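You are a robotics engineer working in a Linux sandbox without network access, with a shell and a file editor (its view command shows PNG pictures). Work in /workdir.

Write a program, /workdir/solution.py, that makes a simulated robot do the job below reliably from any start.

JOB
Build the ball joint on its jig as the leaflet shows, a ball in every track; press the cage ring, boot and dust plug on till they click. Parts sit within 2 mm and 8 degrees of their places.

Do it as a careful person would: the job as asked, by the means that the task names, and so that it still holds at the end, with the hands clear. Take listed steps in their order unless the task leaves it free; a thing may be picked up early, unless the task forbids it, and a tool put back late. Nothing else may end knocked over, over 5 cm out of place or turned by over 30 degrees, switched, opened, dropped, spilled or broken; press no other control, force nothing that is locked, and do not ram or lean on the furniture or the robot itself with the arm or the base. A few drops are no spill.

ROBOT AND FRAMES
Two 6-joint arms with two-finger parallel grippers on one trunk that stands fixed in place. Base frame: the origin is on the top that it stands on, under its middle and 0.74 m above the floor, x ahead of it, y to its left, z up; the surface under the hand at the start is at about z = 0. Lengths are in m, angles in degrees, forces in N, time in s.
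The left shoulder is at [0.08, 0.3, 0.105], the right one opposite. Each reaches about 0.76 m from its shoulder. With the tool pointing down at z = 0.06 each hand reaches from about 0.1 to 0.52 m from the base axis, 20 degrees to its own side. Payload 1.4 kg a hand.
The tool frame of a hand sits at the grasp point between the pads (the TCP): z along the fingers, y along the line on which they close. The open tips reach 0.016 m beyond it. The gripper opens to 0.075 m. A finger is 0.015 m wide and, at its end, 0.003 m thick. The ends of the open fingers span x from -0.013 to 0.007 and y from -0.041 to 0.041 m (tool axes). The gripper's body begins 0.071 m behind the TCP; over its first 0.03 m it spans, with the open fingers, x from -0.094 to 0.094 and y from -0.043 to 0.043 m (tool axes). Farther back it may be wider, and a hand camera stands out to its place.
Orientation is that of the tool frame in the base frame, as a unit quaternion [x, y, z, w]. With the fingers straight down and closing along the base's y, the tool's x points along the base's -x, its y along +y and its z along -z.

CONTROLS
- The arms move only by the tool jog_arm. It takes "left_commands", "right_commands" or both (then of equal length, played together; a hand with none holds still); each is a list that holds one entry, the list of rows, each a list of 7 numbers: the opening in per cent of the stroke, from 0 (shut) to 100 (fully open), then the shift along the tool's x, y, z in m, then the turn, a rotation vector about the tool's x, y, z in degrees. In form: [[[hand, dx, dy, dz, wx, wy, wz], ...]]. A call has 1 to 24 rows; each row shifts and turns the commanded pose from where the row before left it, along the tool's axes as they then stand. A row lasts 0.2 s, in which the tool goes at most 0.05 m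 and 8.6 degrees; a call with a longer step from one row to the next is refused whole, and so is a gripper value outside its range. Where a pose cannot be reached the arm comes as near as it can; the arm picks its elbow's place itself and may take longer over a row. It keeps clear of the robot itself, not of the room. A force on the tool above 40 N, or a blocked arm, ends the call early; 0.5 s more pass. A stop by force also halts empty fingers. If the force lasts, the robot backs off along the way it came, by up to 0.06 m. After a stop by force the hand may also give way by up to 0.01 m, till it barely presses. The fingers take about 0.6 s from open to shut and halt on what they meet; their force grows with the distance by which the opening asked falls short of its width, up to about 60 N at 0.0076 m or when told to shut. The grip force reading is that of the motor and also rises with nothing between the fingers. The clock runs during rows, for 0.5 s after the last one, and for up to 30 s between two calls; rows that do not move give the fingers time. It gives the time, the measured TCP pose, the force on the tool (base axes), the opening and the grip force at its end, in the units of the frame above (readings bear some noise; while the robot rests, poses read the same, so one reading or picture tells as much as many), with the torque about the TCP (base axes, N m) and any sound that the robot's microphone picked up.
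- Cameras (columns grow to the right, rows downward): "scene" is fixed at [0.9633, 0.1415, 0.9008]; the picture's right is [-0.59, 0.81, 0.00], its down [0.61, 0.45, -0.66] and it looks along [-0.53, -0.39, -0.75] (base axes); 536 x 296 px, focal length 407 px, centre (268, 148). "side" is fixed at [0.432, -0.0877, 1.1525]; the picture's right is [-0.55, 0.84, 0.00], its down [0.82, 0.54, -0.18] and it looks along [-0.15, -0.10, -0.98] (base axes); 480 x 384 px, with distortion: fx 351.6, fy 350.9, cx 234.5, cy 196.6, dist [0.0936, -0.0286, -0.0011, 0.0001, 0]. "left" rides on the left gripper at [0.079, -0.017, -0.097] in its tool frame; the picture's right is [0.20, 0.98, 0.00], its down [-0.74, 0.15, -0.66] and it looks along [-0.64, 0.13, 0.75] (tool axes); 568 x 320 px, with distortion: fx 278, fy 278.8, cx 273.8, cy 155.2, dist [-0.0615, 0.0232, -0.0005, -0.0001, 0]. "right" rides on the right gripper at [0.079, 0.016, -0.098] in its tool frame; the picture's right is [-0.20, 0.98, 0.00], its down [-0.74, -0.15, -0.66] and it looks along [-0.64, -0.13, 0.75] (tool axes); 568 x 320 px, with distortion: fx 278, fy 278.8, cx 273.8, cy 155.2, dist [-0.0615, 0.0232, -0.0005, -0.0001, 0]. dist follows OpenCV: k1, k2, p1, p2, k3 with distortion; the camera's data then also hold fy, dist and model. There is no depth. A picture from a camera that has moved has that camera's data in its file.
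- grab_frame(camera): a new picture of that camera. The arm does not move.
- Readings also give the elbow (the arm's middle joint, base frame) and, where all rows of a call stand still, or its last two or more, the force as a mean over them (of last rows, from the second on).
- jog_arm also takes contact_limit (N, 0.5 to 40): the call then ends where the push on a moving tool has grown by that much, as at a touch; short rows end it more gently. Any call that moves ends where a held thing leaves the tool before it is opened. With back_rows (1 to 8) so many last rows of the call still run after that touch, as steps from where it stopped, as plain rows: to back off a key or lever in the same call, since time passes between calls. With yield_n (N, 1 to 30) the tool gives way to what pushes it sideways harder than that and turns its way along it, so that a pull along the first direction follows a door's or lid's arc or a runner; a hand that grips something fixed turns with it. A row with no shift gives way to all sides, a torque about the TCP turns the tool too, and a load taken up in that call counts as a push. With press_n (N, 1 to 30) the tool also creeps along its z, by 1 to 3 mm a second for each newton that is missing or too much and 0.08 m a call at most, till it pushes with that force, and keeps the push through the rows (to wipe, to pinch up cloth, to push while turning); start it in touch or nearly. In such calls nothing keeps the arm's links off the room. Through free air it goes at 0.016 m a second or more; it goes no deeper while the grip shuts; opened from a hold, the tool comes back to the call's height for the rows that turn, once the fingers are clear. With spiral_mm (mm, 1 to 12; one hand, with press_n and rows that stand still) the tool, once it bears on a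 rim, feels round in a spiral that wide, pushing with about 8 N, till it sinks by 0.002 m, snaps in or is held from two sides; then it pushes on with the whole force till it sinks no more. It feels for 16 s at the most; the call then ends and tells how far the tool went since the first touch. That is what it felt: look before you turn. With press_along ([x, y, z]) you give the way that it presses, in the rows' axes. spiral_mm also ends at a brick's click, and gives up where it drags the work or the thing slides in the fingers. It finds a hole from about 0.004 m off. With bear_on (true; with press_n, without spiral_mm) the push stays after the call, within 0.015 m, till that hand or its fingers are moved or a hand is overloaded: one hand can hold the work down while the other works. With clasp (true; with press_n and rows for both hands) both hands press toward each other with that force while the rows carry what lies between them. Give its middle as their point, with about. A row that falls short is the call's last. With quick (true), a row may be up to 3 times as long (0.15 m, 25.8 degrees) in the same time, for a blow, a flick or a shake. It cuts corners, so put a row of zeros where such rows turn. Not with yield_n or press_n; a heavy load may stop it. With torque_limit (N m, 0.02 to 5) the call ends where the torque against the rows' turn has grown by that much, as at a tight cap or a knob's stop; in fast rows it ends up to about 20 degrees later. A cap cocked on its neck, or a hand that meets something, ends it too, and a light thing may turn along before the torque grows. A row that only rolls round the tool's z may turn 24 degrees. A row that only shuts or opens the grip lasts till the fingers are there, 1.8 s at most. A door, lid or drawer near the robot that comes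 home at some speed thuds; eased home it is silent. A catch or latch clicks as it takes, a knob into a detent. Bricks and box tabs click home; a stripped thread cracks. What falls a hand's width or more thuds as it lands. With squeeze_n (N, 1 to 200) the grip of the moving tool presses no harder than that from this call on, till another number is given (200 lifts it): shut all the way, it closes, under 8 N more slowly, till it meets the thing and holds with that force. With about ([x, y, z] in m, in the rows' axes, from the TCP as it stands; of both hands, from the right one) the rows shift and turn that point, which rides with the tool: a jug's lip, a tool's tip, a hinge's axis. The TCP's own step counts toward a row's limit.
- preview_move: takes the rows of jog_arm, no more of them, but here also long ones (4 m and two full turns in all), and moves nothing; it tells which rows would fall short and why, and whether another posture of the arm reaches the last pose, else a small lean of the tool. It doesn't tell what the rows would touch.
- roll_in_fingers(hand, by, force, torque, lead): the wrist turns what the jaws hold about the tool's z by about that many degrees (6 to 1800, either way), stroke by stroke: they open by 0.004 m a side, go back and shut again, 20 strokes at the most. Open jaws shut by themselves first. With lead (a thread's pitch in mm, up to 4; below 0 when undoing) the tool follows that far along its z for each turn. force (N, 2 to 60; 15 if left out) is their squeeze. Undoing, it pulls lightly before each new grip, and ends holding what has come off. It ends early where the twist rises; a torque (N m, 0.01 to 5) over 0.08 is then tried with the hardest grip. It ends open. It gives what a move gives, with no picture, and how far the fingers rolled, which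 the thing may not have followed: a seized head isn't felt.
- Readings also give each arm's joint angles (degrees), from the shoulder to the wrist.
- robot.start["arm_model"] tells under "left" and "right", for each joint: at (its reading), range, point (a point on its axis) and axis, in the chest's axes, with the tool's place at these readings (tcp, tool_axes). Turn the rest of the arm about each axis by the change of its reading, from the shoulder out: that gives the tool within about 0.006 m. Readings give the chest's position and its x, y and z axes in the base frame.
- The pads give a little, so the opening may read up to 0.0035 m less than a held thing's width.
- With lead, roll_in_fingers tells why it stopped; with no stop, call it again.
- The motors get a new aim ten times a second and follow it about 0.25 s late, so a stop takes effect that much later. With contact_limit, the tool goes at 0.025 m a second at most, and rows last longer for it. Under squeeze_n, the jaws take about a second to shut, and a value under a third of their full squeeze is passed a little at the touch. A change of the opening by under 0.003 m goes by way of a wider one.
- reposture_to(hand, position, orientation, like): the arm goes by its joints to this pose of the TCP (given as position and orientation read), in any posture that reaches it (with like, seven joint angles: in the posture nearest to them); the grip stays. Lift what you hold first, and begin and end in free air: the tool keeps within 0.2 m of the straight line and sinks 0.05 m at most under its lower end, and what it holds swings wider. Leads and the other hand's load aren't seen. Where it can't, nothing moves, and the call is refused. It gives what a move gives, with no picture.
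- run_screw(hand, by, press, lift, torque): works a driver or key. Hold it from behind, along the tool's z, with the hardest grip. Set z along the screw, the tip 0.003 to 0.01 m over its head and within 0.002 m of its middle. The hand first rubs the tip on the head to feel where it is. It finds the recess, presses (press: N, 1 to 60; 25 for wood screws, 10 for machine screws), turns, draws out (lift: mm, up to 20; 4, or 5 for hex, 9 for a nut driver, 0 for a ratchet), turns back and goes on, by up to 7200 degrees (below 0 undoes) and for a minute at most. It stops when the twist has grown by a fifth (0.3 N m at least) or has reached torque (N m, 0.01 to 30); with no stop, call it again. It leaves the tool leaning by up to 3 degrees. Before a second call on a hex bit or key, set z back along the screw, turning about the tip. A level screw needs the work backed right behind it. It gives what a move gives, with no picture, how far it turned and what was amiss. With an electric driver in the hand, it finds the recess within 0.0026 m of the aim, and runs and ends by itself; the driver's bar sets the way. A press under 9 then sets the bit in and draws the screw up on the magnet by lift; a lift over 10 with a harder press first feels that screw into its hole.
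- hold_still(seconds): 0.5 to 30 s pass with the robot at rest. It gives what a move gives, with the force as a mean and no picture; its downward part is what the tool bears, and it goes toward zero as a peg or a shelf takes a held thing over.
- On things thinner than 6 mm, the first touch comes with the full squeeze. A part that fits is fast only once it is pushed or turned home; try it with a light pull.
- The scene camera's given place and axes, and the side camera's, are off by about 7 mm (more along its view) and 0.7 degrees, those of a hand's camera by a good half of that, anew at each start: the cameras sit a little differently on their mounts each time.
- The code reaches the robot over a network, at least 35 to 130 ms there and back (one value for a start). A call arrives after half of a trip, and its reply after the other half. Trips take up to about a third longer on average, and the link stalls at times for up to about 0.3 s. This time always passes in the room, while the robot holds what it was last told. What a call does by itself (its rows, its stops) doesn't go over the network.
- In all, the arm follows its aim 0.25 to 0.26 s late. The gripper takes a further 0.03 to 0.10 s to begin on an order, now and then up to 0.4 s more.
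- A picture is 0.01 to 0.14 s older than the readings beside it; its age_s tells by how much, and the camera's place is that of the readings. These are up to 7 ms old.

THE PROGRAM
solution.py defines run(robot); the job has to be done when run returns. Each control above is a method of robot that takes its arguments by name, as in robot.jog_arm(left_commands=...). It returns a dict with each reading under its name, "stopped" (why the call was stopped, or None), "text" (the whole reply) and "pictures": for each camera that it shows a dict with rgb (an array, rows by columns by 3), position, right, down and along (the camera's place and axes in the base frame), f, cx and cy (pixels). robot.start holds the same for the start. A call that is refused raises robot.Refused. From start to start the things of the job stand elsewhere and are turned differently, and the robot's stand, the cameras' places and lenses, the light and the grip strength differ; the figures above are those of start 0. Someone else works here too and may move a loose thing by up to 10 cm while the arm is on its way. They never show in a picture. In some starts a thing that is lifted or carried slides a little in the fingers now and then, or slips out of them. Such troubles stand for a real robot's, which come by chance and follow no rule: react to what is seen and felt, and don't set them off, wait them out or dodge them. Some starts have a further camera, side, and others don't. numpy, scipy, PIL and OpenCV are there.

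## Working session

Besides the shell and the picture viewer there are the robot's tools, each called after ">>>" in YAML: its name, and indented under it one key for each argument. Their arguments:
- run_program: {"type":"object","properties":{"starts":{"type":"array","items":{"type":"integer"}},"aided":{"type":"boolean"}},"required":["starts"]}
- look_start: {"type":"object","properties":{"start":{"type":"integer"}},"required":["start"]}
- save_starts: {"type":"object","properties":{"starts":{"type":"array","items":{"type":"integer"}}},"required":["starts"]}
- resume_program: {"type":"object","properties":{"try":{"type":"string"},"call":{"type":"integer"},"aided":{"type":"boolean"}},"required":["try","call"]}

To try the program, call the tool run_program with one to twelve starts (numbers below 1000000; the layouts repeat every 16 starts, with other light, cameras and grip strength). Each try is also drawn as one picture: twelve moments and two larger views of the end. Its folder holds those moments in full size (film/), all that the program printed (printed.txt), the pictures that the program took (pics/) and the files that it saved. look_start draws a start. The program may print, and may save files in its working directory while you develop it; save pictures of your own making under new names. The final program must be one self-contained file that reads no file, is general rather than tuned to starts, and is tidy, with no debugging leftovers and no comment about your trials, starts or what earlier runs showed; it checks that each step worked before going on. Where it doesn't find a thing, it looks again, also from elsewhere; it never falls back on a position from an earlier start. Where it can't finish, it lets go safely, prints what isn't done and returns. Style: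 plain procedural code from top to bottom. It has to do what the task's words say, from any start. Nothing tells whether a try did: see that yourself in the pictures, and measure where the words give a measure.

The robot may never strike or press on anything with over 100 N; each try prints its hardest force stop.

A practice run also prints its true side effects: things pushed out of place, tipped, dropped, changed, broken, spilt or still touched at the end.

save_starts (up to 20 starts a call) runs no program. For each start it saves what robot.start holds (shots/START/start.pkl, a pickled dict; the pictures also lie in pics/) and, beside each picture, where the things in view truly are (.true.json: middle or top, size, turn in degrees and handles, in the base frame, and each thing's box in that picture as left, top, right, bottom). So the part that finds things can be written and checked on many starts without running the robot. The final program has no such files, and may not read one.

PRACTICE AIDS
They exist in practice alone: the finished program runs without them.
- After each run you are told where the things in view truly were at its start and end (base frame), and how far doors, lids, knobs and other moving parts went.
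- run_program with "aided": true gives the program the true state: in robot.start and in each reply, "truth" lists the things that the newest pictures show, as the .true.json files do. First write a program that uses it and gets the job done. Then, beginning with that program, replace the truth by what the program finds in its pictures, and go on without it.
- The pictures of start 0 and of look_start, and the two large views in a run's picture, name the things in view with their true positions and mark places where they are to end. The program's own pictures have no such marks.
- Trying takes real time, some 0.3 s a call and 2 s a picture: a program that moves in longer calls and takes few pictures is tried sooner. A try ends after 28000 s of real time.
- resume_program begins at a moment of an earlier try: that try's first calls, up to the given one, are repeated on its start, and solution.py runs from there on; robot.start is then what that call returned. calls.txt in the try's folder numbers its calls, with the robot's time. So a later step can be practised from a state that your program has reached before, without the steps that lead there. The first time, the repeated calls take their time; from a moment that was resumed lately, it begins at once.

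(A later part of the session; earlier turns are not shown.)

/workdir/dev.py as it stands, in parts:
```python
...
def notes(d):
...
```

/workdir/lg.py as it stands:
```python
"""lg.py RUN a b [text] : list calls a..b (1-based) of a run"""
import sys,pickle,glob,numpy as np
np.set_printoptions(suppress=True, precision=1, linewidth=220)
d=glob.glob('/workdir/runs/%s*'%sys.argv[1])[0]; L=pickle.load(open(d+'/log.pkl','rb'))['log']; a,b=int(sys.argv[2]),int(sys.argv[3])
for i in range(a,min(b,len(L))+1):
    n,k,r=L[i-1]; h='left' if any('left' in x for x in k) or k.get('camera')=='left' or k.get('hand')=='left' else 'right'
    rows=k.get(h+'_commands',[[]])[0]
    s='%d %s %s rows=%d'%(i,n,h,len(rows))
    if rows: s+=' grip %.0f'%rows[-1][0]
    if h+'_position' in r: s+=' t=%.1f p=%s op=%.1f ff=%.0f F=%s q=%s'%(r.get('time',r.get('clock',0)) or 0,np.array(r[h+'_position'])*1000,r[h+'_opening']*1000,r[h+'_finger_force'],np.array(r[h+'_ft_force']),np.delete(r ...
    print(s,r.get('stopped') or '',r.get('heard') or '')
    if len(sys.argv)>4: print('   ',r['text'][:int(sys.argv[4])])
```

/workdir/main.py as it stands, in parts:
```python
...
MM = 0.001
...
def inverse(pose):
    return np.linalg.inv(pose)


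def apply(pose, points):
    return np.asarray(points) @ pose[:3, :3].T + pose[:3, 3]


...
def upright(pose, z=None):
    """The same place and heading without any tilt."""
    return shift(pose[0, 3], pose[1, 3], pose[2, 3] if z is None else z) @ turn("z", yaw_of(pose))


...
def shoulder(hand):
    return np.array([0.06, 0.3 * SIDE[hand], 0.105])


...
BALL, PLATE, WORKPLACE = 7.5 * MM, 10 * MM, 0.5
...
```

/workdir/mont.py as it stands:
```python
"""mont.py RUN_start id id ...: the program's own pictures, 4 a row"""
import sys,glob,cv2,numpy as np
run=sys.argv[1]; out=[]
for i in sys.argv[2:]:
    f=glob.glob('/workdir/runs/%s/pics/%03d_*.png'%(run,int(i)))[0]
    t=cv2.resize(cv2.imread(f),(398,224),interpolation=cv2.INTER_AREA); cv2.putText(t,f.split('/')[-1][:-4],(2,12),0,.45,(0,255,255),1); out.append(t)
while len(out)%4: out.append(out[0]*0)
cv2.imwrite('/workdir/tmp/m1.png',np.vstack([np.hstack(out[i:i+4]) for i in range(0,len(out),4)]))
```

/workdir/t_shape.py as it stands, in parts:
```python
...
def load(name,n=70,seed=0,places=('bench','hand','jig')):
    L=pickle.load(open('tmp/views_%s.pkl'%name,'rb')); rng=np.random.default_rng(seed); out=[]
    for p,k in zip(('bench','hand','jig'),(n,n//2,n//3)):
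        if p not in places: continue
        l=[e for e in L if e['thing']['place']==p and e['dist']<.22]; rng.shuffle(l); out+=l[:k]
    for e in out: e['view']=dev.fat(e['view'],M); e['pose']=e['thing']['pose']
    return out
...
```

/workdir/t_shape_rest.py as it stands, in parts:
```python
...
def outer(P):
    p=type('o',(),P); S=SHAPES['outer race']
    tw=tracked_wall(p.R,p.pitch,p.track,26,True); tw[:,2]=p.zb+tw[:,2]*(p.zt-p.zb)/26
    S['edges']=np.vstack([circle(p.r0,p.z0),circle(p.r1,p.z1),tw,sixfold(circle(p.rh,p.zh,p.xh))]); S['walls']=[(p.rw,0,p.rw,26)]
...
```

```bash
cd /workdir && sed -n 184,275p runs/035_start184/out.txt | cut -c1-190
```

```text
SNAP 320 ball clock 234
328 #121 ball 3.7 0.87 0 [640.96 -27.5    0.18] y0.0 t0.0 TRUE c [639. -27.   8.] d [ 1.96 -0.5  -0.32] yaw 12.0 tilt 0
328     ball at [641.34 -27.44   0.  ] 
330 #122 ball 0.2 0.92 0 [640.66 -25.05  -0.95] y0.0 t0.0 TRUE c [639. -27.   8.] d [ 1.66  1.95 -1.45] yaw 12.0 tilt 0
330     ball at [641.52 -25.73  -0.85] 
332     touch step 7.5 of 8.8 tips 8.1 
333     touch step 7.3 of 8.8 tips 0.9 
334     touch step 0.5 of 8.8 tips 0.3 
337 #123 ball -2.3 1.04 0 [638.71 -25.19   1.64] y0.0 t0.0 TRUE c [639. -27.   8.] d [-0.29  1.81  1.14] yaw 12.0 tilt 0
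337     ball at [638.72 -25.62   0.77] 
trying again: the right arm was stopped (stopped in row 1 (right hand): the held thing left the tool; the commanded pose is now the measured one)
350 #124 ball -2.7 0.55 0 [650.66 -41.07  21.68] y0.0 t0.0 TRUE c [759.   2.   8.] d [-108.34  -43.07   21.18] yaw -21.0 tilt 113
350 #125 observe ring203,-126:0.30 b-90,-106:0.04 b535,-80:0.21 b575,-235:0.50 b596,5:0.12 b598,-85:0.07 plug236,-37:0.30 b82,402:0.08 b349,-63:0.02 boot552,99:0.32 b555,-72:0.02 b768,4:0.15
trying again: the ball is not where it was seen
357 #126 ball 3.3 0.95 0 [ 576.4  -235.09    1.  ] y0.0 t0.0 TRUE c [ 575. -237.    8.] d [1.4  1.91 0.5 ] yaw 21.0 tilt 0
357     ball at [ 577.43 -235.21   -0.  ] 
359 #127 ball 4.4 1.18 0 [ 576.89 -233.43   -0.85] y0.0 t0.0 TRUE c [ 575. -237.    8.] d [ 1.89  3.57 -1.35] yaw 21.0 tilt 0
359     ball at [ 576.89 -234.     -0.41] 
362     touch step 7.3 of 7.2 tips 4.7 
363     touch step 5.8 of 7.2 tips -1.1 
364     touch step 0.9 of 7.2 tips -2.0 
367 #128 ball 8.2 1.41 0 [ 579.4  -234.57   -0.82] y0.0 t0.0 TRUE c [ 575. -237.    8.] d [ 4.4   2.43 -1.32] yaw 21.0 tilt 0
367     ball at [ 579.66 -234.47   -1.84] 
372     shut on ball 14.0 tips 0.4 
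374 #129 held ball 0.00 0 [ 576.73 -233.79   11.79] y-0.2 t1.0 TRUE c [ 572. -236.   21.] d [ 4.86  2.24 -1.71] yaw 21.0 tilt 1
380 #130 held ball 0.00 0 [322.86  10.59  68.29] y0.6 t0.4 TRUE c [317.   7.  75.] d [5.86 3.53 0.79] yaw 22.0 tilt 10
380 #131 jig 0.72 670 [336.25 -14.64   0.39] y-29.7 t0.2 
383 #132 held ball 0.00 0 [323.02   8.65  46.72] y0.2 t0.3 TRUE c [318.   6.  54.] d [5.02 2.7  0.22] yaw 21.0 tilt 10
383 #133 jig 0.75 593 [335.49 -15.25  -0.25] y-29.6 t0.2 
383  off [-0.65 -1.23 47.03] -0.2 tilt 0.2 
388 #134 jig 0.74 674 [335.87 -15.1    0.38] y-29.8 t0.1 
388 #135 tracks [0.35] 
SNAP 388 ball clock 234
394 #136 ball -1.6 0.76 0 [541.34 -77.28   7.68] y0.0 t0.0 TRUE c [343. -41.  36.] d [198.34 -36.28 -20.82] yaw 18.0 tilt 53
394 #137 observe ring203,-125:0.30 b-90,-106:0.04 b596,5:0.12 b598,-85:0.06 plug236,-36:0.30 b82,402:0.08 b349,-63:0.02 boot552,99:0.32 b555,-72:-0.07 b768,4:0.15 b635,171:0.05 b659,204:0.02
trying again: the ball is not where it was seen
399 #138 observe ring203,-125:0.30 b-90,-106:0.04 b596,5:0.15 b598,-85:0.07 plug236,-36:0.30 b82,402:0.08 b349,-63:0.02 boot552,99:0.32 b764,4:0.40 b635,171:0.05 b659,204:0.02 b743,114:0.01 
403 #139 observe ring203,-125:0.30 b-90,-106:0.04 b596,5:0.15 plug236,-36:0.30 b82,402:0.08 b349,-63:0.05 boot552,99:0.32 b764,4:0.36 b635,171:0.05 b659,204:0.02 b743,114:0.01 b544,179:0.00 
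412 #140 observe ring203,-125:0.30 b-90,-106:0.04 b596,5:0.18 plug236,-36:0.30 b82,402:0.08 b349,-63:0.05 b764,4:0.32 b635,171:0.05 b659,204:0.02 b743,114:0.01 b544,179:0.00 boot553,98:0.34 
416 #141 observe ring203,-125:0.30 b-90,-106:0.04 b596,5:0.18 plug236,-36:0.30 b82,402:0.08 b349,-63:0.05 b764,4:0.28 b743,114:0.01 boot553,98:0.34 b596,-77:0.09 b47,-196:0.08 b745,-32:0.22 
420 #142 ball -2.0 0.55 0 [599.17  17.91  -5.19] y0.0 t0.0 TRUE c [759.   2.   8.] d [-159.83   15.91   -5.69] yaw -21.0 tilt 113
420 #143 observe ring203,-125:0.30 b-90,-106:0.04 plug236,-36:0.30 b82,402:0.08 b349,-63:0.05 b764,4:0.29 b743,114:0.01 boot553,98:0.34 b47,-196:0.08 b745,-32:0.12 
trying again: the ball is not where it was seen
427 #144 observe ring203,-125:0.30 b-90,-106:0.04 plug236,-36:0.30 b82,402:0.08 b349,-63:0.05 b764,4:0.25 b743,114:0.01 boot553,98:0.34 b47,-196:0.08 b745,-32:0.12 
431 #145 observe ring203,-125:0.30 b-90,-106:0.04 plug236,-36:0.30 b82,402:0.08 b349,-63:0.05 b764,4:0.21 b743,114:0.01 boot553,98:0.34 b47,-196:0.08 b745,-32:0.12 b535,11:0.03 
435 #146 observe ring203,-125:0.30 b-90,-106:0.04 plug236,-36:0.30 b82,402:0.08 b349,-63:0.05 b764,4:0.17 b743,114:0.01 boot553,98:0.34 b745,-32:0.12 b535,11:0.03 b518,-75:0.08 b107,-334:0.0
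439 #147 observe ring203,-125:0.30 b-90,-106:0.04 plug236,-36:0.30 b82,402:0.08 b349,-63:0.05 b764,4:0.17 b743,114:0.01 boot553,98:0.34 b745,-32:0.12 b535,11:0.13 b518,-75:0.08 b107,-334:0.0
445 #148 ball -3.6 0.83 0 [539.81   9.85   7.71] y0.0 t0.0 TRUE c [343.   7.  36.] d [196.81   2.85 -20.79] yaw 0.0 tilt 17
445 #149 observe ring203,-125:0.30 b-90,-106:0.04 plug236,-36:0.30 b82,402:0.08 b349,-63:0.05 b764,4:0.21 b743,114:0.01 boot553,98:0.34 b745,-32:0.02 b518,-75:0.06 b107,-334:0.07 
trying again: the ball is not where it was seen
450 #150 observe ring203,-125:0.30 b-90,-106:0.04 plug236,-36:0.30 b82,402:0.08 b349,-63:0.05 b762,6:0.37 b743,114:0.01 boot553,98:0.34 b748,-32:0.12 b518,-75:0.06 b107,-334:0.07 b759,93:0.0
454 #151 observe ring203,-125:0.30 b-90,-106:0.04 plug236,-36:0.30 b82,402:0.08 b349,-63:0.06 b762,6:0.33 b743,114:0.01 boot553,98:0.34 b748,-32:0.12 b518,-75:0.06 b107,-334:0.07 b759,93:0.0
458 #152 observe ring203,-125:0.30 b-90,-106:0.04 plug236,-36:0.30 b82,402:0.08 b349,-63:0.06 b762,6:0.29 b743,114:0.01 boot553,98:0.34 b748,-32:0.12 b518,-75:0.06 b107,-334:0.07 b759,93:0.0
462 #153 observe ring203,-125:0.30 b-90,-106:0.04 plug236,-36:0.30 b82,402:0.08 b349,-63:0.06 b762,6:0.25 b743,114:0.01 boot553,98:0.34 b748,-32:0.12 b518,-75:0.06 b107,-334:0.07 b759,93:0.0
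471 #154 ball -4.4 0.31 0 [-177.19  -47.15   12.67] y0.0 t0.0 TRUE c [303. -17.  36.] d [-480.19  -30.15  -15.83] yaw 9.0 tilt 52
471 #155 observe ring203,-125:0.30 b-90,-106:0.04 plug236,-36:0.30 b82,402:0.08 b349,-63:0.06 b762,6:0.21 b743,114:0.01 boot553,98:0.34 b748,-32:0.12 b518,-75:0.06 b107,-334:0.07 b759,93:0.0
trying again: the ball is not where it was seen
479 #156 observe ring203,-125:0.30 b-98,-102:0.18 plug236,-36:0.30 b82,402:0.08 b349,-63:0.06 b762,6:0.17 b743,114:0.01 boot553,98:0.34 b748,-32:0.12 b518,-75:0.06 b107,-334:0.07 b759,93:0.0
483 #157 observe ring203,-125:0.30 b-98,-102:0.18 plug236,-36:0.30 b82,402:0.08 b349,-63:0.06 b760,5:0.42 b743,114:0.01 boot553,98:0.34 b748,-32:0.16 b518,-75:-0.02 b107,-334:0.07 b759,93:0.
487 #158 observe ring203,-125:0.30 b-98,-102:0.08 plug236,-36:0.30 b82,402:0.08 b349,-63:0.06 b760,5:0.38 b743,114:0.01 boot553,98:0.34 b748,-32:0.16 b107,-334:0.07 b759,93:0.02 b702,-34:0.0
491 #159 observe ring203,-125:0.30 b-98,-102:0.08 plug236,-36:0.30 b82,402:0.08 b349,-63:0.06 b760,5:0.34 b743,114:0.01 boot553,98:0.34 b748,-32:0.16 b107,-334:0.07 b759,93:0.02 b702,-34:0.0
495 #160 observe ring203,-125:0.30 b-98,-102:0.08 plug236,-36:0.30 b82,402:0.08 b349,-63:0.04 b760,5:0.30 b743,114:0.01 boot553,98:0.34 b748,-32:0.12 b107,-334:0.07 b759,93:0.02 b702,-34:0.0
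499 #161 observe ring203,-125:0.30 b-98,-102:0.08 b82,402:0.08 b349,-63:0.06 b760,5:0.26 b743,114:0.01 boot553,98:0.34 b748,-32:0.08 b759,93:0.02 b702,-34:0.03 b738,65:0.06 b-151,-110:0.03 b
503 #162 observe ring203,-125:0.30 b-98,-102:0.08 b82,402:0.08 b349,-63:0.06 b760,5:0.22 b743,114:0.01 boot553,98:0.34 b748,-32:0.08 b759,93:0.02 b702,-34:0.03 b738,65:0.06 b-151,-110:0.03 b
508 #163 observe ring203,-125:0.30 b-98,-102:0.11 b82,402:0.08 b349,-63:0.06 b760,5:0.18 b743,114:0.01 boot553,98:0.34 b748,-32:0.08 b759,93:0.02 b702,-34:0.03 b738,65:0.06 b-151,-41:0.08 b6
513 #164 observe ring203,-125:0.30 b-98,-102:0.11 b82,402:0.08 b349,-63:0.06 b760,5:0.14 b743,114:0.01 boot553,98:0.34 b748,-32:0.08 b759,93:0.02 b702,-34:0.03 b738,65:0.06 b-151,-41:0.08 b6
517 #165 observe ring203,-125:0.30 b-98,-102:0.11 b82,402:0.08 b349,-63:0.06 b760,5:0.14 b743,114:0.01 boot553,98:0.34 b748,-32:0.08 b759,93:0.02 b702,-34:0.03 b738,65:0.06 b-151,-41:0.08 b6
521 #166 observe ring203,-125:0.30 b-98,-102:0.11 b82,402:0.08 b349,-63:0.06 b760,5:0.14 b743,114:0.01 boot553,98:0.34 b748,-32:0.08 b759,93:0.02 b702,-34:0.03 b738,65:0.06 b-151,-41:0.08 b6
525 #167 observe ring203,-125:0.30 b-98,-102:0.11 b82,402:0.08 b349,-63:0.06 b760,5:0.14 b743,114:0.01 boot553,98:0.34 b748,-32:0.08 b759,93:0.02 b702,-34:0.03 b738,65:0.06 b-151,-41:0.08 b6
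533 #168 observe ring203,-125:0.30 b-98,-102:0.11 b82,402:0.08 b349,-63:0.06 b760,5:0.10 b743,114:0.01 boot553,98:0.34 b748,-32:0.08 b759,93:0.02 b702,-34:0.03 b738,65:0.06 b-151,-41:0.08 b6
537 #169 observe ring203,-125:0.30 b-98,-102:0.01 b82,402:0.08 b349,-63:0.06 b760,5:0.10 b743,114:0.01 boot553,98:0.34 b748,-32:0.08 b759,93:0.02 b702,-34:0.03 b738,65:0.06 b603,-37:0.03 b60
541 #170 observe ring203,-125:0.30 b-98,-102:0.01 b82,402:0.08 b349,-63:0.06 b759,10:0.22 boot553,98:0.34 b748,-32:0.08 b759,93:0.01 b702,-34:0.03 b603,-37:0.03 b605,-72:0.00 plug233,-37:0.3
545 #171 observe ring203,-125:0.30 b-98,-102:0.01 b82,402:0.08 b349,-63:0.06 b759,10:0.18 boot553,98:0.34 b748,-32:0.08 b759,93:0.01 b702,-34:0.03 b603,-37:0.03 b605,-72:0.00 plug233,-37:0.3
549 #172 observe ring203,-125:0.30 b-98,-102:0.01 b82,402:0.08 b349,-63:0.06 b759,10:0.14 boot553,98:0.34 b748,-32:0.08 b759,93:0.01 b702,-34:0.03 b603,-37:0.03 b605,-72:0.00 plug233,-37:0.3
553 #173 observe ring203,-125:0.30 b-98,-102:0.01 b82,402:0.08 b349,-63:0.10 b759,10:0.10 boot553,98:0.34 b748,-32:0.08 b759,93:0.01 b702,-34:0.03 b603,-37:0.03 b605,-72:0.00 b-74,-217:0.02 
559 #174 jig 0.64 473 [335.2  -16.05  -1.83] y-29.7 t0.3 
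559 #175 ball 3.5 1.20 0 [350.48 -46.9    2.99] y0.0 t0.0 TRUE c [343. -41.  36.] d [  7.48  -5.9  -25.51] yaw 18.0 tilt 53
559     ball at [350.3  -44.77  10.  ] 
563 #176 observe ring203,-125:0.30 b-98,-102:0.01 b82,402:0.08 b350,-44:0.10 b759,10:0.10 boot553,98:0.34 b748,-32:0.08 b759,93:0.01 b702,-34:0.03 b603,-37:0.03 b604,-72:0.00 b-74,-216:0.02 
567 #177 observe ring203,-125:0.30 b-98,-102:0.01 b82,402:0.08 b350,-44:0.10 b759,10:0.10 boot553,98:0.34 b748,-32:0.08 b759,93:0.01 b702,-34:0.03 b603,-37:0.03 b604,-72:0.00 b-74,-216:0.02 
571 #178 observe ring203,-125:0.30 b-98,-102:0.01 b82,402:0.08 b350,-44:0.10 b759,10:0.10 boot553,98:0.34 b748,-32:0.08 b759,93:0.01 b702,-34:0.03 b603,-37:0.03 b604,-72:0.00 b-74,-216:0.02 
575 #179 observe ring203,-125:0.30 b-98,-102:0.01 b82,402:0.08 b350,-44:0.10 b759,10:0.10 boot553,98:0.34 b748,-32:0.08 b759,93:0.01 b702,-34:0.03 b603,-37:0.03 b604,-72:0.00 b-74,-216:0.01 
579 #180 observe ring203,-125:0.30 b-98,-102:0.01 b82,402:0.08 b350,-44:0.06 b759,10:0.06 boot553,98:0.34 b748,-32:0.08 b759,93:0.01 b604,-72:0.01 b-74,-216:0.01 b518,-10:0.08 b51,193:0.01 b
583 #181 observe ring203,-125:0.30 b-98,-102:0.01 b82,402:0.08 b350,-44:0.06 b759,10:0.06 boot553,98:0.34 b748,-32:0.08 b759,93:0.01 b604,-72:0.01 b-74,-216:0.01 b518,-10:0.08 b51,193:0.01 b
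587 #182 observe ring203,-125:0.30 b-98,-102:0.01 b82,402:0.08 b350,-44:0.06 b759,10:0.06 boot553,98:0.34 b748,-32:0.08 b759,93:0.01 b604,-72:0.01 b-74,-216:0.01 b518,-10:0.08 b51,193:0.01 b
SNAP 587 fail clock 234
Traceback (most recent call last):
  File "/workdir/dev2.py", line 25, in wrap_run
    try: body(job)
         ~~~~^^^^^
  File "solution.py", line 7, in body
    kind=still_to_fit(job)[0]; job['snap'](kind); fit_part(job,kind)
```

View /workdir/runs/035_start184/film.png

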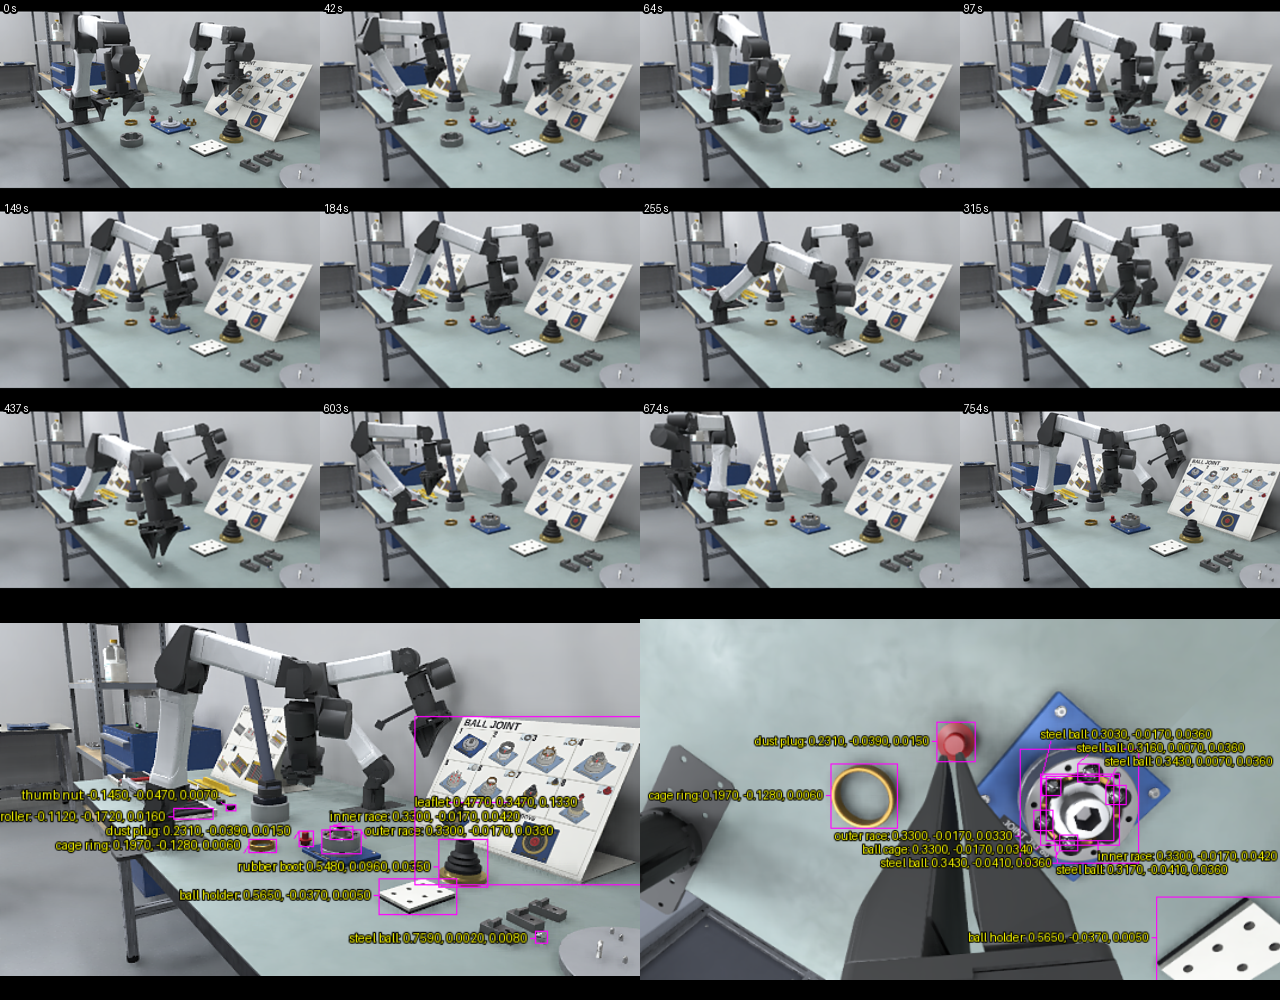

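```bash
cd /workdir && python3 lg.py 035_start184 328 350 150 | cut -c1-330; python3 mont.py 035_start184 $(ls runs/035_start184/pics | grep 'right.png' | cut -d_ -f1 | awk '$1>=345 && $1<=395' | head -8)
```

```text
328 grab_frame right rows=0  
    taken
329 jog_arm right rows=5 grip 39 t=404.7 p=[629.2 -34.5  35.4] op=29.0 ff=0 F=[-17.6  -7.9  -3.1] q=[26.8 57.4 48.2 30.9 99.4  9.3]  
    clock: 404.7
left_position: [0.1778, 0.3682, 0.1722]
left_orientation: [-0.263, 0.944, 0.025, 0.198]
left_ft_force: [1.0, 1.3, 2.3]
left_torque: [-0.0
330 grab_frame right rows=0  
    taken
331 jog_arm right rows=2 grip 39 t=406.0 p=[627.1 -27.8  30. ] op=29.0 ff=0 F=[-13.2  -7.9  -1.9] q=[27.5 58.4 47.5 31.1 99.4  9.2]  
    clock: 406.0
left_position: [0.1778, 0.3682, 0.1722]
left_orientation: [-0.263, 0.944, 0.025, 0.198]
left_ft_force: [0.8, 0.3, 3.2]
left_torque: [-0.0
332 jog_arm right rows=2 grip 39 t=407.2 p=[628.6 -25.5  22.4] op=29.0 ff=0 F=[8.5 4.6 1. ] q=[27.5 58.9 48.5 29.1 99.1  9.1]  
    clock: 407.2
left_position: [0.1778, 0.3682, 0.1721]
left_orientation: [-0.263, 0.944, 0.025, 0.198]
left_ft_force: [-0.2, 1.3, 2.4]
left_torque: [-0.
333 jog_arm right rows=2 grip 39 t=408.2 p=[628.8 -25.5  15.1] op=29.0 ff=0 F=[2.  2.3 3. ] q=[27.5 59.  49.9 27.4 99.2  9.2]  
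    clock: 408.2
left_position: [0.1778, 0.3682, 0.1721]
left_orientation: [-0.263, 0.944, 0.025, 0.198]
left_ft_force: [-0.1, 1.2, 2.7]
left_torque: [-0.
334 jog_arm right rows=2 grip 39 t=409.2 p=[628.7 -25.4  14.6] op=29.0 ff=0 F=[5.4 2.9 7.4] q=[27.5 59.  50.1 27.3 99.1  9.1]  
    clock: 409.2
left_position: [0.1778, 0.3683, 0.1722]
left_orientation: [-0.263, 0.944, 0.025, 0.198]
left_ft_force: [0.4, 0.9, 2.0]
left_torque: [-0.0
335 jog_arm right rows=6 grip 39 t=411.1 p=[628.8 -24.8  21. ] op=29.0 ff=0 F=[-3.  -1.5 -2.4] q=[27.6 59.1 48.4 29.  99.1  9.1]  
    clock: 411.1
left_position: [0.1777, 0.3682, 0.1722]
left_orientation: [-0.263, 0.944, 0.025, 0.198]
left_ft_force: [0.3, 1.4, 1.8]
left_torque: [-0.0
336 jog_arm right rows=4 grip 39 t=412.5 p=[629.6 -29.4  16.5] op=28.8 ff=0 F=[15.4  8.7  0.3] q=[27.3 58.5 50.6 27.1 99.6  9.7]  
    clock: 412.5
left_position: [0.1777, 0.3682, 0.1721]
left_orientation: [-0.263, 0.944, 0.025, 0.198]
left_ft_force: [0.8, 1.1, 2.5]
left_torque: [-0.0
337 grab_frame right rows=0  
    taken
338 jog_arm right rows=1 grip 39 t=413.7 p=[629.7 -30.1  16.2] op=29.0 ff=0 F=[9.3 4.5 0.7] q=[27.2 58.1 51.6 26.3 99.5  9.8]  
    clock: 413.7
left_position: [0.1777, 0.3682, 0.1721]
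left_orientation: [-0.263, 0.944, 0.025, 0.198]
left_ft_force: [0.0, 1.0, 2.3]
left_torque: [-0.0
339 jog_arm right rows=2 grip 39 t=414.7 p=[624.6 -28.9  17. ] op=29.0 ff=0 F=[-9.8 -4.8 -2.5] q=[27.6 58.2 50.7 28.4 99.9  9.7]  
    clock: 414.7
left_position: [0.1777, 0.3682, 0.172]
left_orientation: [-0.263, 0.944, 0.025, 0.198]
left_ft_force: [1.2, 1.1, 1.3]
left_torque: [-0.05
340 jog_arm right rows=1 grip 39 t=415.5 p=[625.2 -28.5  19.2] op=29.0 ff=0 F=[-4.5 -2.5 -1.6] q=[27.6 58.2 50.2 28.7 99.9  9.7]  
    clock: 415.5
left_position: [0.1777, 0.3682, 0.172]
left_orientation: [-0.263, 0.944, 0.025, 0.198]
left_ft_force: [0.7, 1.1, 2.1]
left_torque: [-0.05
341 jog_arm right rows=3 grip 39 t=416.8 p=[623.9 -29.1  15.7] op=28.8 ff=0 F=[12.9  7.   3.8] q=[27.6 57.9 51.5 27.9 99.8  9.4]  
    clock: 416.8
left_position: [0.1777, 0.3682, 0.172]
left_orientation: [-0.263, 0.944, 0.025, 0.198]
left_ft_force: [0.6, 0.0, 1.8]
left_torque: [-0.08
342 jog_arm right rows=1 grip 0 t=418.9 p=[623.7 -27.9  15.7] op=0.0 ff=0 F=[-0.5 -0.3 -0.3] q=[27.7 57.6 52.3 27.  99.8  9.5] stopped in row 1 (right hand): the held thing left the tool; the commanded pose is now the measured one 
    clock: 418.9
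left_position: [0.1777, 0.3681, 0.1719]
left_orientation: [-0.263, 0.944, 0.024, 0.198]
left_ft_force: [1.0, -0.4, -0.4]
left_mean force:
343 jog_arm right rows=3 grip 0 t=420.1 p=[623.7 -28.   15.6] op=0.0 ff=0 F=[-0.5  0.3 -0.3] q=[27.7 57.6 52.3 27.  99.9  9.5]  
    clock: 420.1
left_position: [0.1777, 0.3681, 0.1719]
left_orientation: [-0.263, 0.944, 0.024, 0.197]
left_ft_force: [-0.5, 0.2, -0.4]
left_mean force:
344 jog_arm right rows=8 grip 0 t=422.4 p=[621.6 -29.   55.8] op=0.0 ff=0 F=[-9.1 -5.5 -3.5] q=[27.7 58.  41.7 38.3 99.9  9.5]  
    clock: 422.4
left_position: [0.1777, 0.3681, 0.1719]
left_orientation: [-0.263, 0.944, 0.024, 0.197]
left_ft_force: [-1.0, 0.3, 0.6]
left_torque: [-0.
345 jog_arm right rows=1 grip 39 t=424.2 p=[621.9 -29.6  55.6] op=29.0 ff=0 F=[-0.6 -0.1 -0.3] q=[27.7 58.  41.8 38.2 99.8  9.5]  
    clock: 424.2
left_position: [0.1777, 0.3681, 0.1718]
left_orientation: [-0.263, 0.944, 0.024, 0.197]
left_ft_force: [0.3, 0.3, -0.7]
left_mean force: 
346 preview_move right rows=24 grip 39  
    every row is in reach
347 jog_arm right rows=3 grip 39 t=425.5 p=[593.  -41.1 112.3] op=29.0 ff=0 F=[11.5  5.5  3.4] q=[ 28.   46.7  49.9  40.8 100.    9.5]  
    clock: 425.5
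left_position: [0.1777, 0.3681, 0.1718]
left_orientation: [-0.263, 0.944, 0.024, 0.197]
left_ft_force: [0.1, 0.1, 0.0]
left_torque: [0.0,
348 jog_arm right rows=2 grip 39 t=426.6 p=[589.4 -37.7 107.1] op=29.0 ff=0 F=[14.7  7.3  3.3] q=[ 28.5  45.2  54.1  37.7 100.5  10.6]  
    clock: 426.6
left_position: [0.1777, 0.3682, 0.1718]
left_orientation: [-0.263, 0.944, 0.024, 0.197]
left_ft_force: [0.0, 0.5, 0.4]
left_torque: [0.0,
349 jog_arm right rows=3 grip 39 t=427.8 p=[591.7 -42.4  71.6] op=29.0 ff=0 F=[3.8 2.4 0.6] q=[ 28.1  45.   62.6  29.2 100.7   9.8]  
    clock: 427.8
left_position: [0.1777, 0.3682, 0.1718]
left_orientation: [-0.263, 0.944, 0.024, 0.197]
left_ft_force: [0.2, 0.7, 0.9]
left_torque: [0.0,
350 grab_frame right rows=0  
    taken
```

View /workdir/tmp/m1.png

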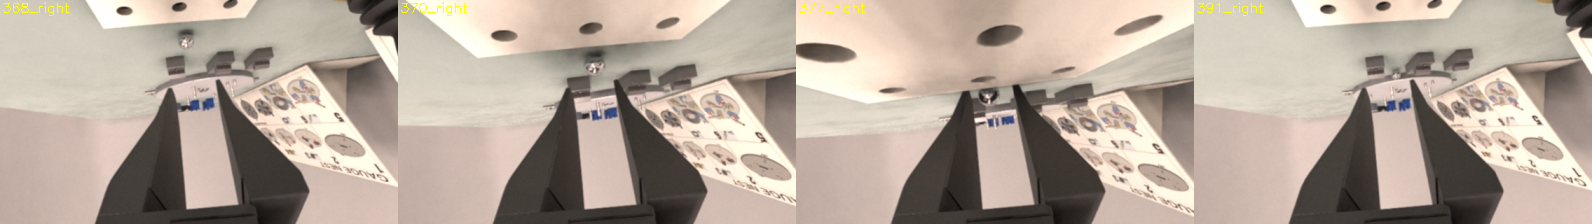

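```bash
cd /workdir; cat dev2.py | cut -c1-220; grep -n "def notes" -A12 dev.py; grep -n "note(job" main.py | cut -c1-170
```

```text
"""dev run wrapper: logging, notes, pickled job for resuming"""
import zlib,resource,sys,pickle,traceback,time,numpy as np,main as M,dev
from main import *
NAME={'steel ball':'ball','rubber boot':'boot'}
def wrap_run(robot,body,resume=None):
    R=dev.Proxy(robot); notes=[]; nf=open('notes.pkl','wb'); sys.stdout=open('out.txt','w',buffering=1); snaps={}
    if resume:
        src,n=resume; job=dev.snap(src,n); base=n
    else: job={'heard':'','released':None,'things':[],'dice':np.random.default_rng(1)}; base=0
    def truth(kind,pose):
        T=[t for t in (R.truth or []) if NAME.get(t['name'],t['name'])==kind]
        if not T: return ''
        c=apply(pose,[0,0,SHAPES[kind]['height']/2]); t=min(T,key=lambda t:np.linalg.norm(t['centre']-c))
        return 'TRUE c %s d %s yaw %.1f tilt %s'%(np.array(t['centre'])/MM,(c-t['centre'])/MM,wrap(t['yaw']+30,60),t['tilt'])
    def note(what,view=None,fit=None):
        if what=='observe': what+=' '+' '.join('%s%d,%d:%.2f'%(t['kind'][:1] if t['kind']=='ball' else t['kind'][-4:],*(t['pose'][:2,3]/MM),t['merit']) for t in on_bench(job))
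        k=what.replace('fallen ','').replace('held ','').replace('mounted ','').replace('perched ','').split(' ')[0:2]; kind=next((x for x in (' '.join(k),k[0]) if x in SHAPES),None)
        print(base+len(R.log),'#%d'%len(notes) if view else '',what,'' if fit is None else '%.2f %d %s y%.1f t%.1f %s'%(fit['score'],fit['points'],fit['pose'][:3,3]/MM,wrap(yaw_of(fit['pose'])/DEG,60),tilt_of(fit['pose']
        if view:
            v=dev.slim(view); v.pop('hues',0); v.pop('bare',0); v.update(truth=R.truth,jig=jig_pose(job),things=[dict(t) for t in job['things']],call=base+len(R.log),bench=np.median(job[view['hand']].get('bench samples',
            notes.append(0); pickle.dump((what,v,fit),nf); nf.flush()
    def snap(label):
        n=base+len(R.log); open('snap%d.pkl'%n,'wb').write(zlib.compress(pickle.dumps({k:v for k,v in job.items() if k not in('robot','note','snap')}),1)); print('SNAP',n,label,'clock',resource.getrusage(0).ru_maxrss//10
    job.update(robot=R,note=note,snap=snap)
    try: body(job)
    except Exception: snap('fail'); traceback.print_exc(file=sys.stdout); print(traceback.format_exc()[-300:],file=sys.__stdout__)
    finally:
        R.log=[(n,k,{a:b for a,b in r.items() if a!='pictures'}) for n,k,r in R.log]; R.save()
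17:def notes(d):
18-    import glob
19-    if not d.startswith('/') and not d.startswith('runs'): d = glob.glob('/workdir/runs/%s' % d)[0]
20-    f = open(d + '/notes.pkl', 'rb'); out = []
21-    try:
22-        while True:
23-            x = pickle.load(f)
24-            if isinstance(x, list): return x
25-            out.append(x)
26-    except Exception: return out
27-def snap(run, n):
28-    return pickle.loads(zlib.decompress(open('/workdir/runs/%s/snap%d.pkl' % (run, n), 'rb').read()))
29-def overlay(view, what, fit, M):
1157:    note(job, "jig", view, fit)
1173:                note(job, "recognise %.2f" % contrast, view, fit)
1271:def note(job, what, view, fit):
1546:        note(job, "perched " + kind, view, fit)
1557:        note(job, "fallen " + kind, view, fit)
1606:    note(job, "observe", view, None)
1858:    note(job, "ball %.1f" % odds.max(), view, {"pose": shift(*middle) @ shift(z=-BALL), "score": likeness, "points": 0})
1867:    note(job, "   ball at %s" % (ball["pose"][:3, 3] / MM), None, None)
1883:    note(job, kind, view, fit)
1942:        note(job, "held ball", view, {"pose": thing["pose"], "edges": seen_edges(view, thing), "score": 0, "points": 0})
1948:        note(job, "held " + thing["kind"], view, fit)
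2027:        note(job, "   touch step %.1f of %.1f tips %.1f" % ((heights[-2] - heights[-1]) / MM, step / MM, tip_height("ball", true_tool(job, hand)) / MM), None, None)
2066:    note(job, "   shut on %s %.1f tips %.1f" % (kind, job[hand]["opening"] / MM, (tip_height(kind, true_tool(job, hand)) - thing["pose"][2, 3]) / MM), None, None)
2188:        note(job, "off %s %.1f tilt %.1f" % (off[:3, 3] / MM, yaw_of(off) / DEG, tilt_of(off) / DEG), None, None)
2213:        note(job, "down %s %.1f tilt %.1f of %.1f %s" % (off[:3, 3] / MM, yaw_of(off) / DEG, tilt_of(off) / DEG, height / MM, job["heard"]), None, None)
2226:                note(job, "press %.0f %s %s" % (force, off_seat(job, hand, seat)[:3, 3] / MM, job["heard"]), None, None)
2278:        note(job, "tracks %s" % votes, view, None)
2327:        note(job, "mounted " + kind, view, fit)
2352:            note(job, "perched " + kind, view, fit)
2361:        note(job, "perched " + kind, view, fit)
```

```bash
cd /workdir && cat > t_inhand.py <<'E'
import sys,glob,pickle,numpy as np,dev
from main import *
rows=[]
for r in sys.argv[1:]:
  for d in sorted(glob.glob('/workdir/runs/%s_*'%r)):
    try: N=dev.notes(d)
    except Exception: continue
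    pick=None; seen=[]
    for i,(what,v,fit) in enumerate(N):
        if what.startswith('ball ') and not what.startswith('ball cage'): seen.append((v,fit))
        if what=='held ball':
            nxt=N[i+1] if i+1<len(N) else None
            if not (nxt and nxt[0]=='jig' and nxt[1]['call']==v['call']): pick=v; got=[]; last=seen[-3:]; seen=[]; continue
            if pick is None or nxt[2] is None or nxt[2]['points']<150: continue
            T=v['truth'] or []; outer=[t for t in T if t['name']=='outer race']; balls=[t for t in T if t['name']=='steel ball' and t['centre'][2]>0.048]
            if not outer or not balls: continue
            jf=nxt[2]['pose']; c=np.array(balls[0]['centre'])-np.r_[outer[0]['centre'][:2],0]
            p=jf[:3,3]+(jf[:3,:3]@upright(jf)[:3,:3].T)@c
            true=apply(inverse(nxt[1]['tool']),p); est=apply(inverse(v['tool'])@fit['pose'],[0,0,BALL])
            tool=pick['tool']; pitch=np.degrees(np.arccos(-tool[2,2]))*(1 if tool[2,0]<0 else -1)
            reach=np.linalg.norm((tool[:3,3]-shoulder(v['hand']))[:2])
            rows.append((d[-12:],pitch,reach,true/MM,est/MM,pick['opening']/MM,tool[2,3]>0.035)); pick=None
pickle.dump(rows,open('tmp/inhand.pkl','wb'))
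np.set_printoptions(precision=1,suppress=True)
for lo,hi in ((-40,-3),(-3,8),(8,18),(18,28),(28,50)):
    S=[r for r in rows if lo<=r[1]<hi]
    if S:
        t=np.array([r[3] for r in S]); e=np.array([r[4] for r in S])
        print(lo,hi,len(S),'true',t.mean(0),t.std(0),'max z',t[:,2].max().round(1),'max x',t[:,0].max().round(1),'est',e.mean(0),e.std(0),'err',(e-t).mean(0),(e-t).std(0))
for r in rows:
    if r[1]>=28: print(r[0],'%.0f %.2f'%r[1:3],r[3],r[4],'%.1f'%r[5])
E
python3 t_inhand.py 022 023 025 027 033 035
```

```text
-40 -3 23 true [-2.8 -0.   9.8] [1.  0.4 0.6] max z 11.6 max x -1.3 est [-2.8 -0.   9.8] [1.2 0.  0.7] err [-0.  0. -0.] [0.6 0.4 0.6]
-3 8 203 true [-2.6  0.1  9.5] [1.3 0.5 1. ] max z 12.3 max x 5.1 est [-2.9 -0.   9.4] [1.1 0.  0.5] err [-0.2 -0.1 -0. ] [0.8 0.5 1. ]
8 18 36 true [-2.9  0.2 11.2] [1.4 0.6 0.7] max z 12.5 max x -0.3 est [-3.2 -0.  11. ] [1.2 0.  0.5] err [-0.3 -0.2 -0.2] [0.8 0.6 0.6]
18 28 18 true [-4.1  0.3 12.6] [1.6 0.8 1.2] max z 15.5 max x -1.4 est [-3.7  0.  11.9] [1.2 0.  0.7] err [ 0.3 -0.3 -0.7] [1.  0.8 1. ]
28 50 24 true [-2.5 -0.3 14.4] [1.5 1.1 1.4] max z 17.6 max x -0.0 est [-1.8 -0.  13.2] [1.1 0.  0.7] err [ 0.7  0.3 -1.2] [1.6 1.1 1.4]
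/022_start16 39 0.60 [-2.9 -0.6 14.1] [-3.1 -0.  14.9] 14.0
/022_start18 44 0.56 [-3.2 -0.3 15.9] [-1.  -0.  13.8] 13.6
/022_start24 44 0.63 [-5.1  0.4 17.6] [-1.2  0.  13.7] 13.6
/022_start47 40 0.61 [-3.3  0.  15.3] [-1.8  0.  13.3] 13.7
/022_start47 43 0.62 [-2.5 -0.7 14.7] [-1.2  0.  12.7] 13.7
/022_start47 44 0.63 [-0.7 -0.6 13.1] [-0.7  0.  12.8] 13.7
023_start102 29 0.57 [-1.5 -0.4 12. ] [-2.6 -0.  12.6] 13.8
023_start109 34 0.57 [-2.8  0.4 13.8] [-3.1 -0.  13.1] 13.8
025_start118 30 0.57 [-1.9  0.  12.6] [-4.2 -0.  12.6] 13.8
025_start120 44 0.63 [-1.1 -0.3 14. ] [-0.5 -0.  12.4] 13.7
025_start122 34 0.45 [-4.1  1.  14.7] [-2.2  0.  13.6] 13.8
027_start120 44 0.64 [-0.  -0.  14.1] [-0.4 -0.  12.7] 13.7
027_start127 44 0.63 [-0.1 -2.1 13. ] [-0.7 -0.  13.5] 13.9
027_start127 44 0.63 [-1.5 -2.  14. ] [-1.2 -0.  12.4] 13.9
027_start130 29 0.54 [-5.   0.1 14.6] [-3.6  0.  13.1] 13.7
027_start134 30 0.57 [-2.8  0.4 13.2] [-2.9 -0.  13.4] 13.8
033_start159 44 0.63 [-1.7  0.9 13.8] [-0.   0.  11.8] 13.8
033_start159 44 0.63 [-2.5 -2.1 14.3] [-0.6  0.  12.6] 13.8
035_start173 33 0.57 [-0.6  0.5 12.9] [-2.5  0.  14.4] 13.8
035_start176 39 0.60 [-4.4 -1.1 16. ] [-1.7 -0.  13.3] 13.7
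035_start191 44 0.62 [-3.1  2.4 16.2] [-2.1 -0.  14.2] 13.7
035_start191 44 0.63 [-3.5 -1.9 16.3] [-1.3  0.  13.1] 13.8
035_start192 39 0.60 [-4.5 -1.2 16.1] [-1.2  0.  12.8] 13.9
035_start200 44 0.64 [-0.6 -0.3 13.1] [-2.7 -0.  14.1] 13.9
```

```bash
cd /workdir && cat > t_leaf.py <<'E'
import sys,glob,pickle,numpy as np,dev
from main import *
np.set_printoptions(precision=1,suppress=True,linewidth=200)
d='runs/035_start184'; N=dev.notes(d); last=None
for what,v,fit in N:
    L=[t for t in v['truth'] or [] if t['name']=='leaflet' and abs(t['centre'][1]-0.33)<0.1]
    if L and (last is None or np.abs(np.array(L[0]['centre'])-last).max()>0.0005): last=np.array(L[0]['centre']); print(v['call'],v['hand'],L[0]['centre'],L[0]['yaw'],L[0].get('size'))
log=pickle.load(open(d+'/log.pkl','rb')); log=log['log'] if isinstance(log,dict) else log
prev=None
for i,(n,k,r) in enumerate(log):
    if n=='jog_arm' and 'left_commands' in k: print(i+1,np.array(r['left_position'])*1000,np.array(r['left_ft_force']),np.array(r['left_joint angles']),r['stopped'] or '')
E
python3 t_leaf.py | head -50
```

```text
7 right [0.463, 0.321, 0.133] -9.0 [0.42, 0.193, 0.265]
541 left [0.478, 0.347, 0.133] -2.0 [0.42, 0.193, 0.265]
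559 right [0.477, 0.347, 0.133] -2.0 [0.42, 0.193, 0.265]
80 [387.8 220.5 131.3] [ 0.1 -0.3 -0.1] [11.9 25.2  0.  72.5 83.1 89.5 11.7] 
82 [387.8 220.5 131.3] [-0.4  0.   1.5] [11.9 25.2  0.  72.5 83.1 89.5 11.7] 
85 [216.3 246.4 134.1] [5.3 0.3 3.6] [ 18.8 -18.5   0.  117.3  76.   90.4   1.5] 
86 [211.3 349.8 160. ] [ 4.3 -1.3  0.7] [-22.1 -28.9   0.  117.1  80.1  74.3 -53.4] 
271 [275.8 111.8 128.8] [-1.9  4.4 -1. ] [ 54.3   0.9   0.  104.5  74.4  97.4 -92.4] 
272 [278.1 113.7 111.8] [ 0.3 -3.   3.4] [ 53.8   1.1   0.  108.2  70.5  97.8 -92.7] 
275 [189.7  28.7 135.5] [-1.9  1.4 -1. ] [49.   7.2  0.  97.9 77.3 76.9 82.4] 
276 [193.3  22.  136.8] [-4.1  2.9 -1.3] [48.7  7.7  0.  97.3 77.6 76.  89.7] 
279 [452.9 137.5 108.6] [-8.4  2.7 -3.5] [ 22.5  38.1   0.   56.3  82.   77.3 -59.7] 
282 [172.6 -31.8  96.5] [ 1.9 -5.7  0.7] [69.5 22.3  0.  83.6 69.1 89.7 12.9] 
285 [253.3 176.6 139.7] [ 0.7 -2.6  1.4] [ 31.  -17.2   0.  115.5  62.9  90.    7.9] 
287 [253.3 177.3 139.5] [ 1.4 -1.8  2.1] [ 30.9 -17.2   0.  115.5  62.9  90.    7.9] 
289 [183.8 147.9  70.8] [-0.6  0.   1.8] [ 48.   -9.5   0.  125.2  60.5  88.7   7.7] 
291 [188.4 150.2  35.8] [-1.   0.   2.7] [ 47.   -6.9   0.  131.2  51.7  89.    7.2] 
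293 [189.  150.4  31.9] [-1.5 -1.2  1.3] [ 46.8  -6.3   0.  131.8  50.8  89.    7. ] 
294 [188.4 151.   27.1] [-1.1 -1.1  3.3] [ 46.8  -6.1   0.  132.7  49.6  89.    7. ] 
295 [188.  151.4  22.8] [-2.2  0.6  2. ] [ 46.9  -5.8   0.  133.5  48.5  89.    7. ] 
296 [188.2 151.3  18.5] [-0.8 -0.9  3.2] [ 46.8  -5.4   0.  134.2  47.4  89.    7. ] 
297 [188.  151.6  17. ] [ 0.5 -0.1  5.5] [ 46.8  -5.3   0.  134.5  47.   89.    7. ] 
298 [188.2 151.8  16.9] [-1.2 -1.5  9.9] [ 46.8  -5.2   0.  134.5  46.9  89.    7. ] 
299 [186. 154.  20.] [-0.1 -0.6 -3.7] [ 46.8  -5.8   0.  134.3  48.3  89.1   7. ] 
300 [185.8 148.   22.1] [ 0.3  1.1 -1.6] [ 47.8  -6.2   0.  133.9  47.9  89.    7.7] 
302 [186.9 149.7  16.9] [-0.6 -1.8  3.3] [ 47.5  -5.1   0.  134.3  47.1  89.2   7.5] 
303 [186.6 149.6  16.8] [-1.2  1.   4.5] [ 47.3  -5.    0.  134.3  47.1  88.9   7.5] 
304 [186.5 150.6  31.8] [-0.6  0.5 -2.7] [ 47.3  -6.8   0.  132.2  50.9  89.1   7.4] 
306 [186.8 151.   68.7] [ 0.7 -0.5 -3.6] [ 47.2  -9.4   0.  125.6  60.1  89.1   7.3] 
308 [343.1  20.3  85.3] [-9.6  5.9 -3.2] [ 41.8  28.4   0.   77.   71.4  69.2 -71.7] 
310 [343.6  17.1  63.7] [ 0.9 -0.1  2.7] [ 42.2  28.8   0.   81.3  66.3  69.5 -72.2] 
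312 [341.8  18.   63.9] [ 8.6 -6.   1.3] [ 42.3  28.6   0.   81.5  66.4  69.5 -71.9] 
313 [340.3  19.2  63.8] [ 6.2 -3.5  1.1] [ 42.3  28.3   0.   82.   66.3  69.5 -71.7] 
314 [339.8  19.6  63.9] [ 4.1 -2.9  1.6] [ 42.3  28.3   0.   82.   66.5  69.5 -71.8] 
315 [336.9  19.   79.4] [ 1.3 -0.4 -2.6] [ 42.7  28.1   0.   78.7  70.5  69.5 -71.7] 
318 [335.5  19.9  89.8] [ 1.3  0.6 -3.1] [ 42.7  27.5   0.   77.2  72.4  69.5 -71.6] 
319 [249.5  30.4 101.8] [ 1.8 -5.9  0.6] [ 71.3  26.    0.   85.5  80.7 110.6 -56.5] 
322 [237.7 217.7 120.5] [ 2.5 -2.9  2.1] [ 39.3  -7.4   0.  114.1  78.4  95.  -51.2] 
323 [176.6 366.8 211.2] [ 1.  -2.2 -4.1] [-35.1 -35.7   0.  108.4  84.6  85.1  -3.1] 
324 [178.  368.3 172.6] [0.4 1.2 3.1] [-35.  -39.3   0.  119.3  77.3  85.2  -2.9] 
406 [177.7 368.1 171.7] [ 0.8  0.4 -0.1] [-35.  -39.2   0.  119.5  77.3  85.2  -2.8] 
408 [179.  368.1 169.4] [-3.3 -0.3 -1.3] [-34.5 -38.1   0.  119.5  77.3  85.4  -2.7] 
409 [177.4 367.9 210.1] [-0.8 -1.9 -4.7] [-34.6 -34.2   0.  107.9  85.2  85.4  -3.3] 
410 [234.5 214.7 120.8] [-1.   1.   2.3] [ 40.2  -8.2   0.  114.5  78.2  94.7 -51. ] 
411 [350.  106.6 139.3] [-1.9  1.1  0.3] [ 29.9  12.    0.   87.5  68.8  70.7 -50. ] 
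413 [350.2 106.6 139.4] [-3.5  0.5 -0.4] [ 29.9  12.    0.   87.4  68.8  70.7 -50. ] 
415 [431.2  81.8 141.3] [-11.4   6.4  -6.6] [29.4 36.6  0.  51.3 80.4 94.  26.7] 
417 [431.8  81.9 141.4] [-6.9  3.3 -3.6] [29.3 37.2  0.  50.4 81.  94.1 26.9] 
419 [553.6  25.6  74.6] [ 2.5 -0.9  3.5] [28.1 41.6  0.  65.3 33.9 87.7  3.8] 
421 [553.6  25.8  74.3] [-1.2  0.5  2.3] [28.1 41.6  0.  65.3 33.9 87.7  3.8] 
```

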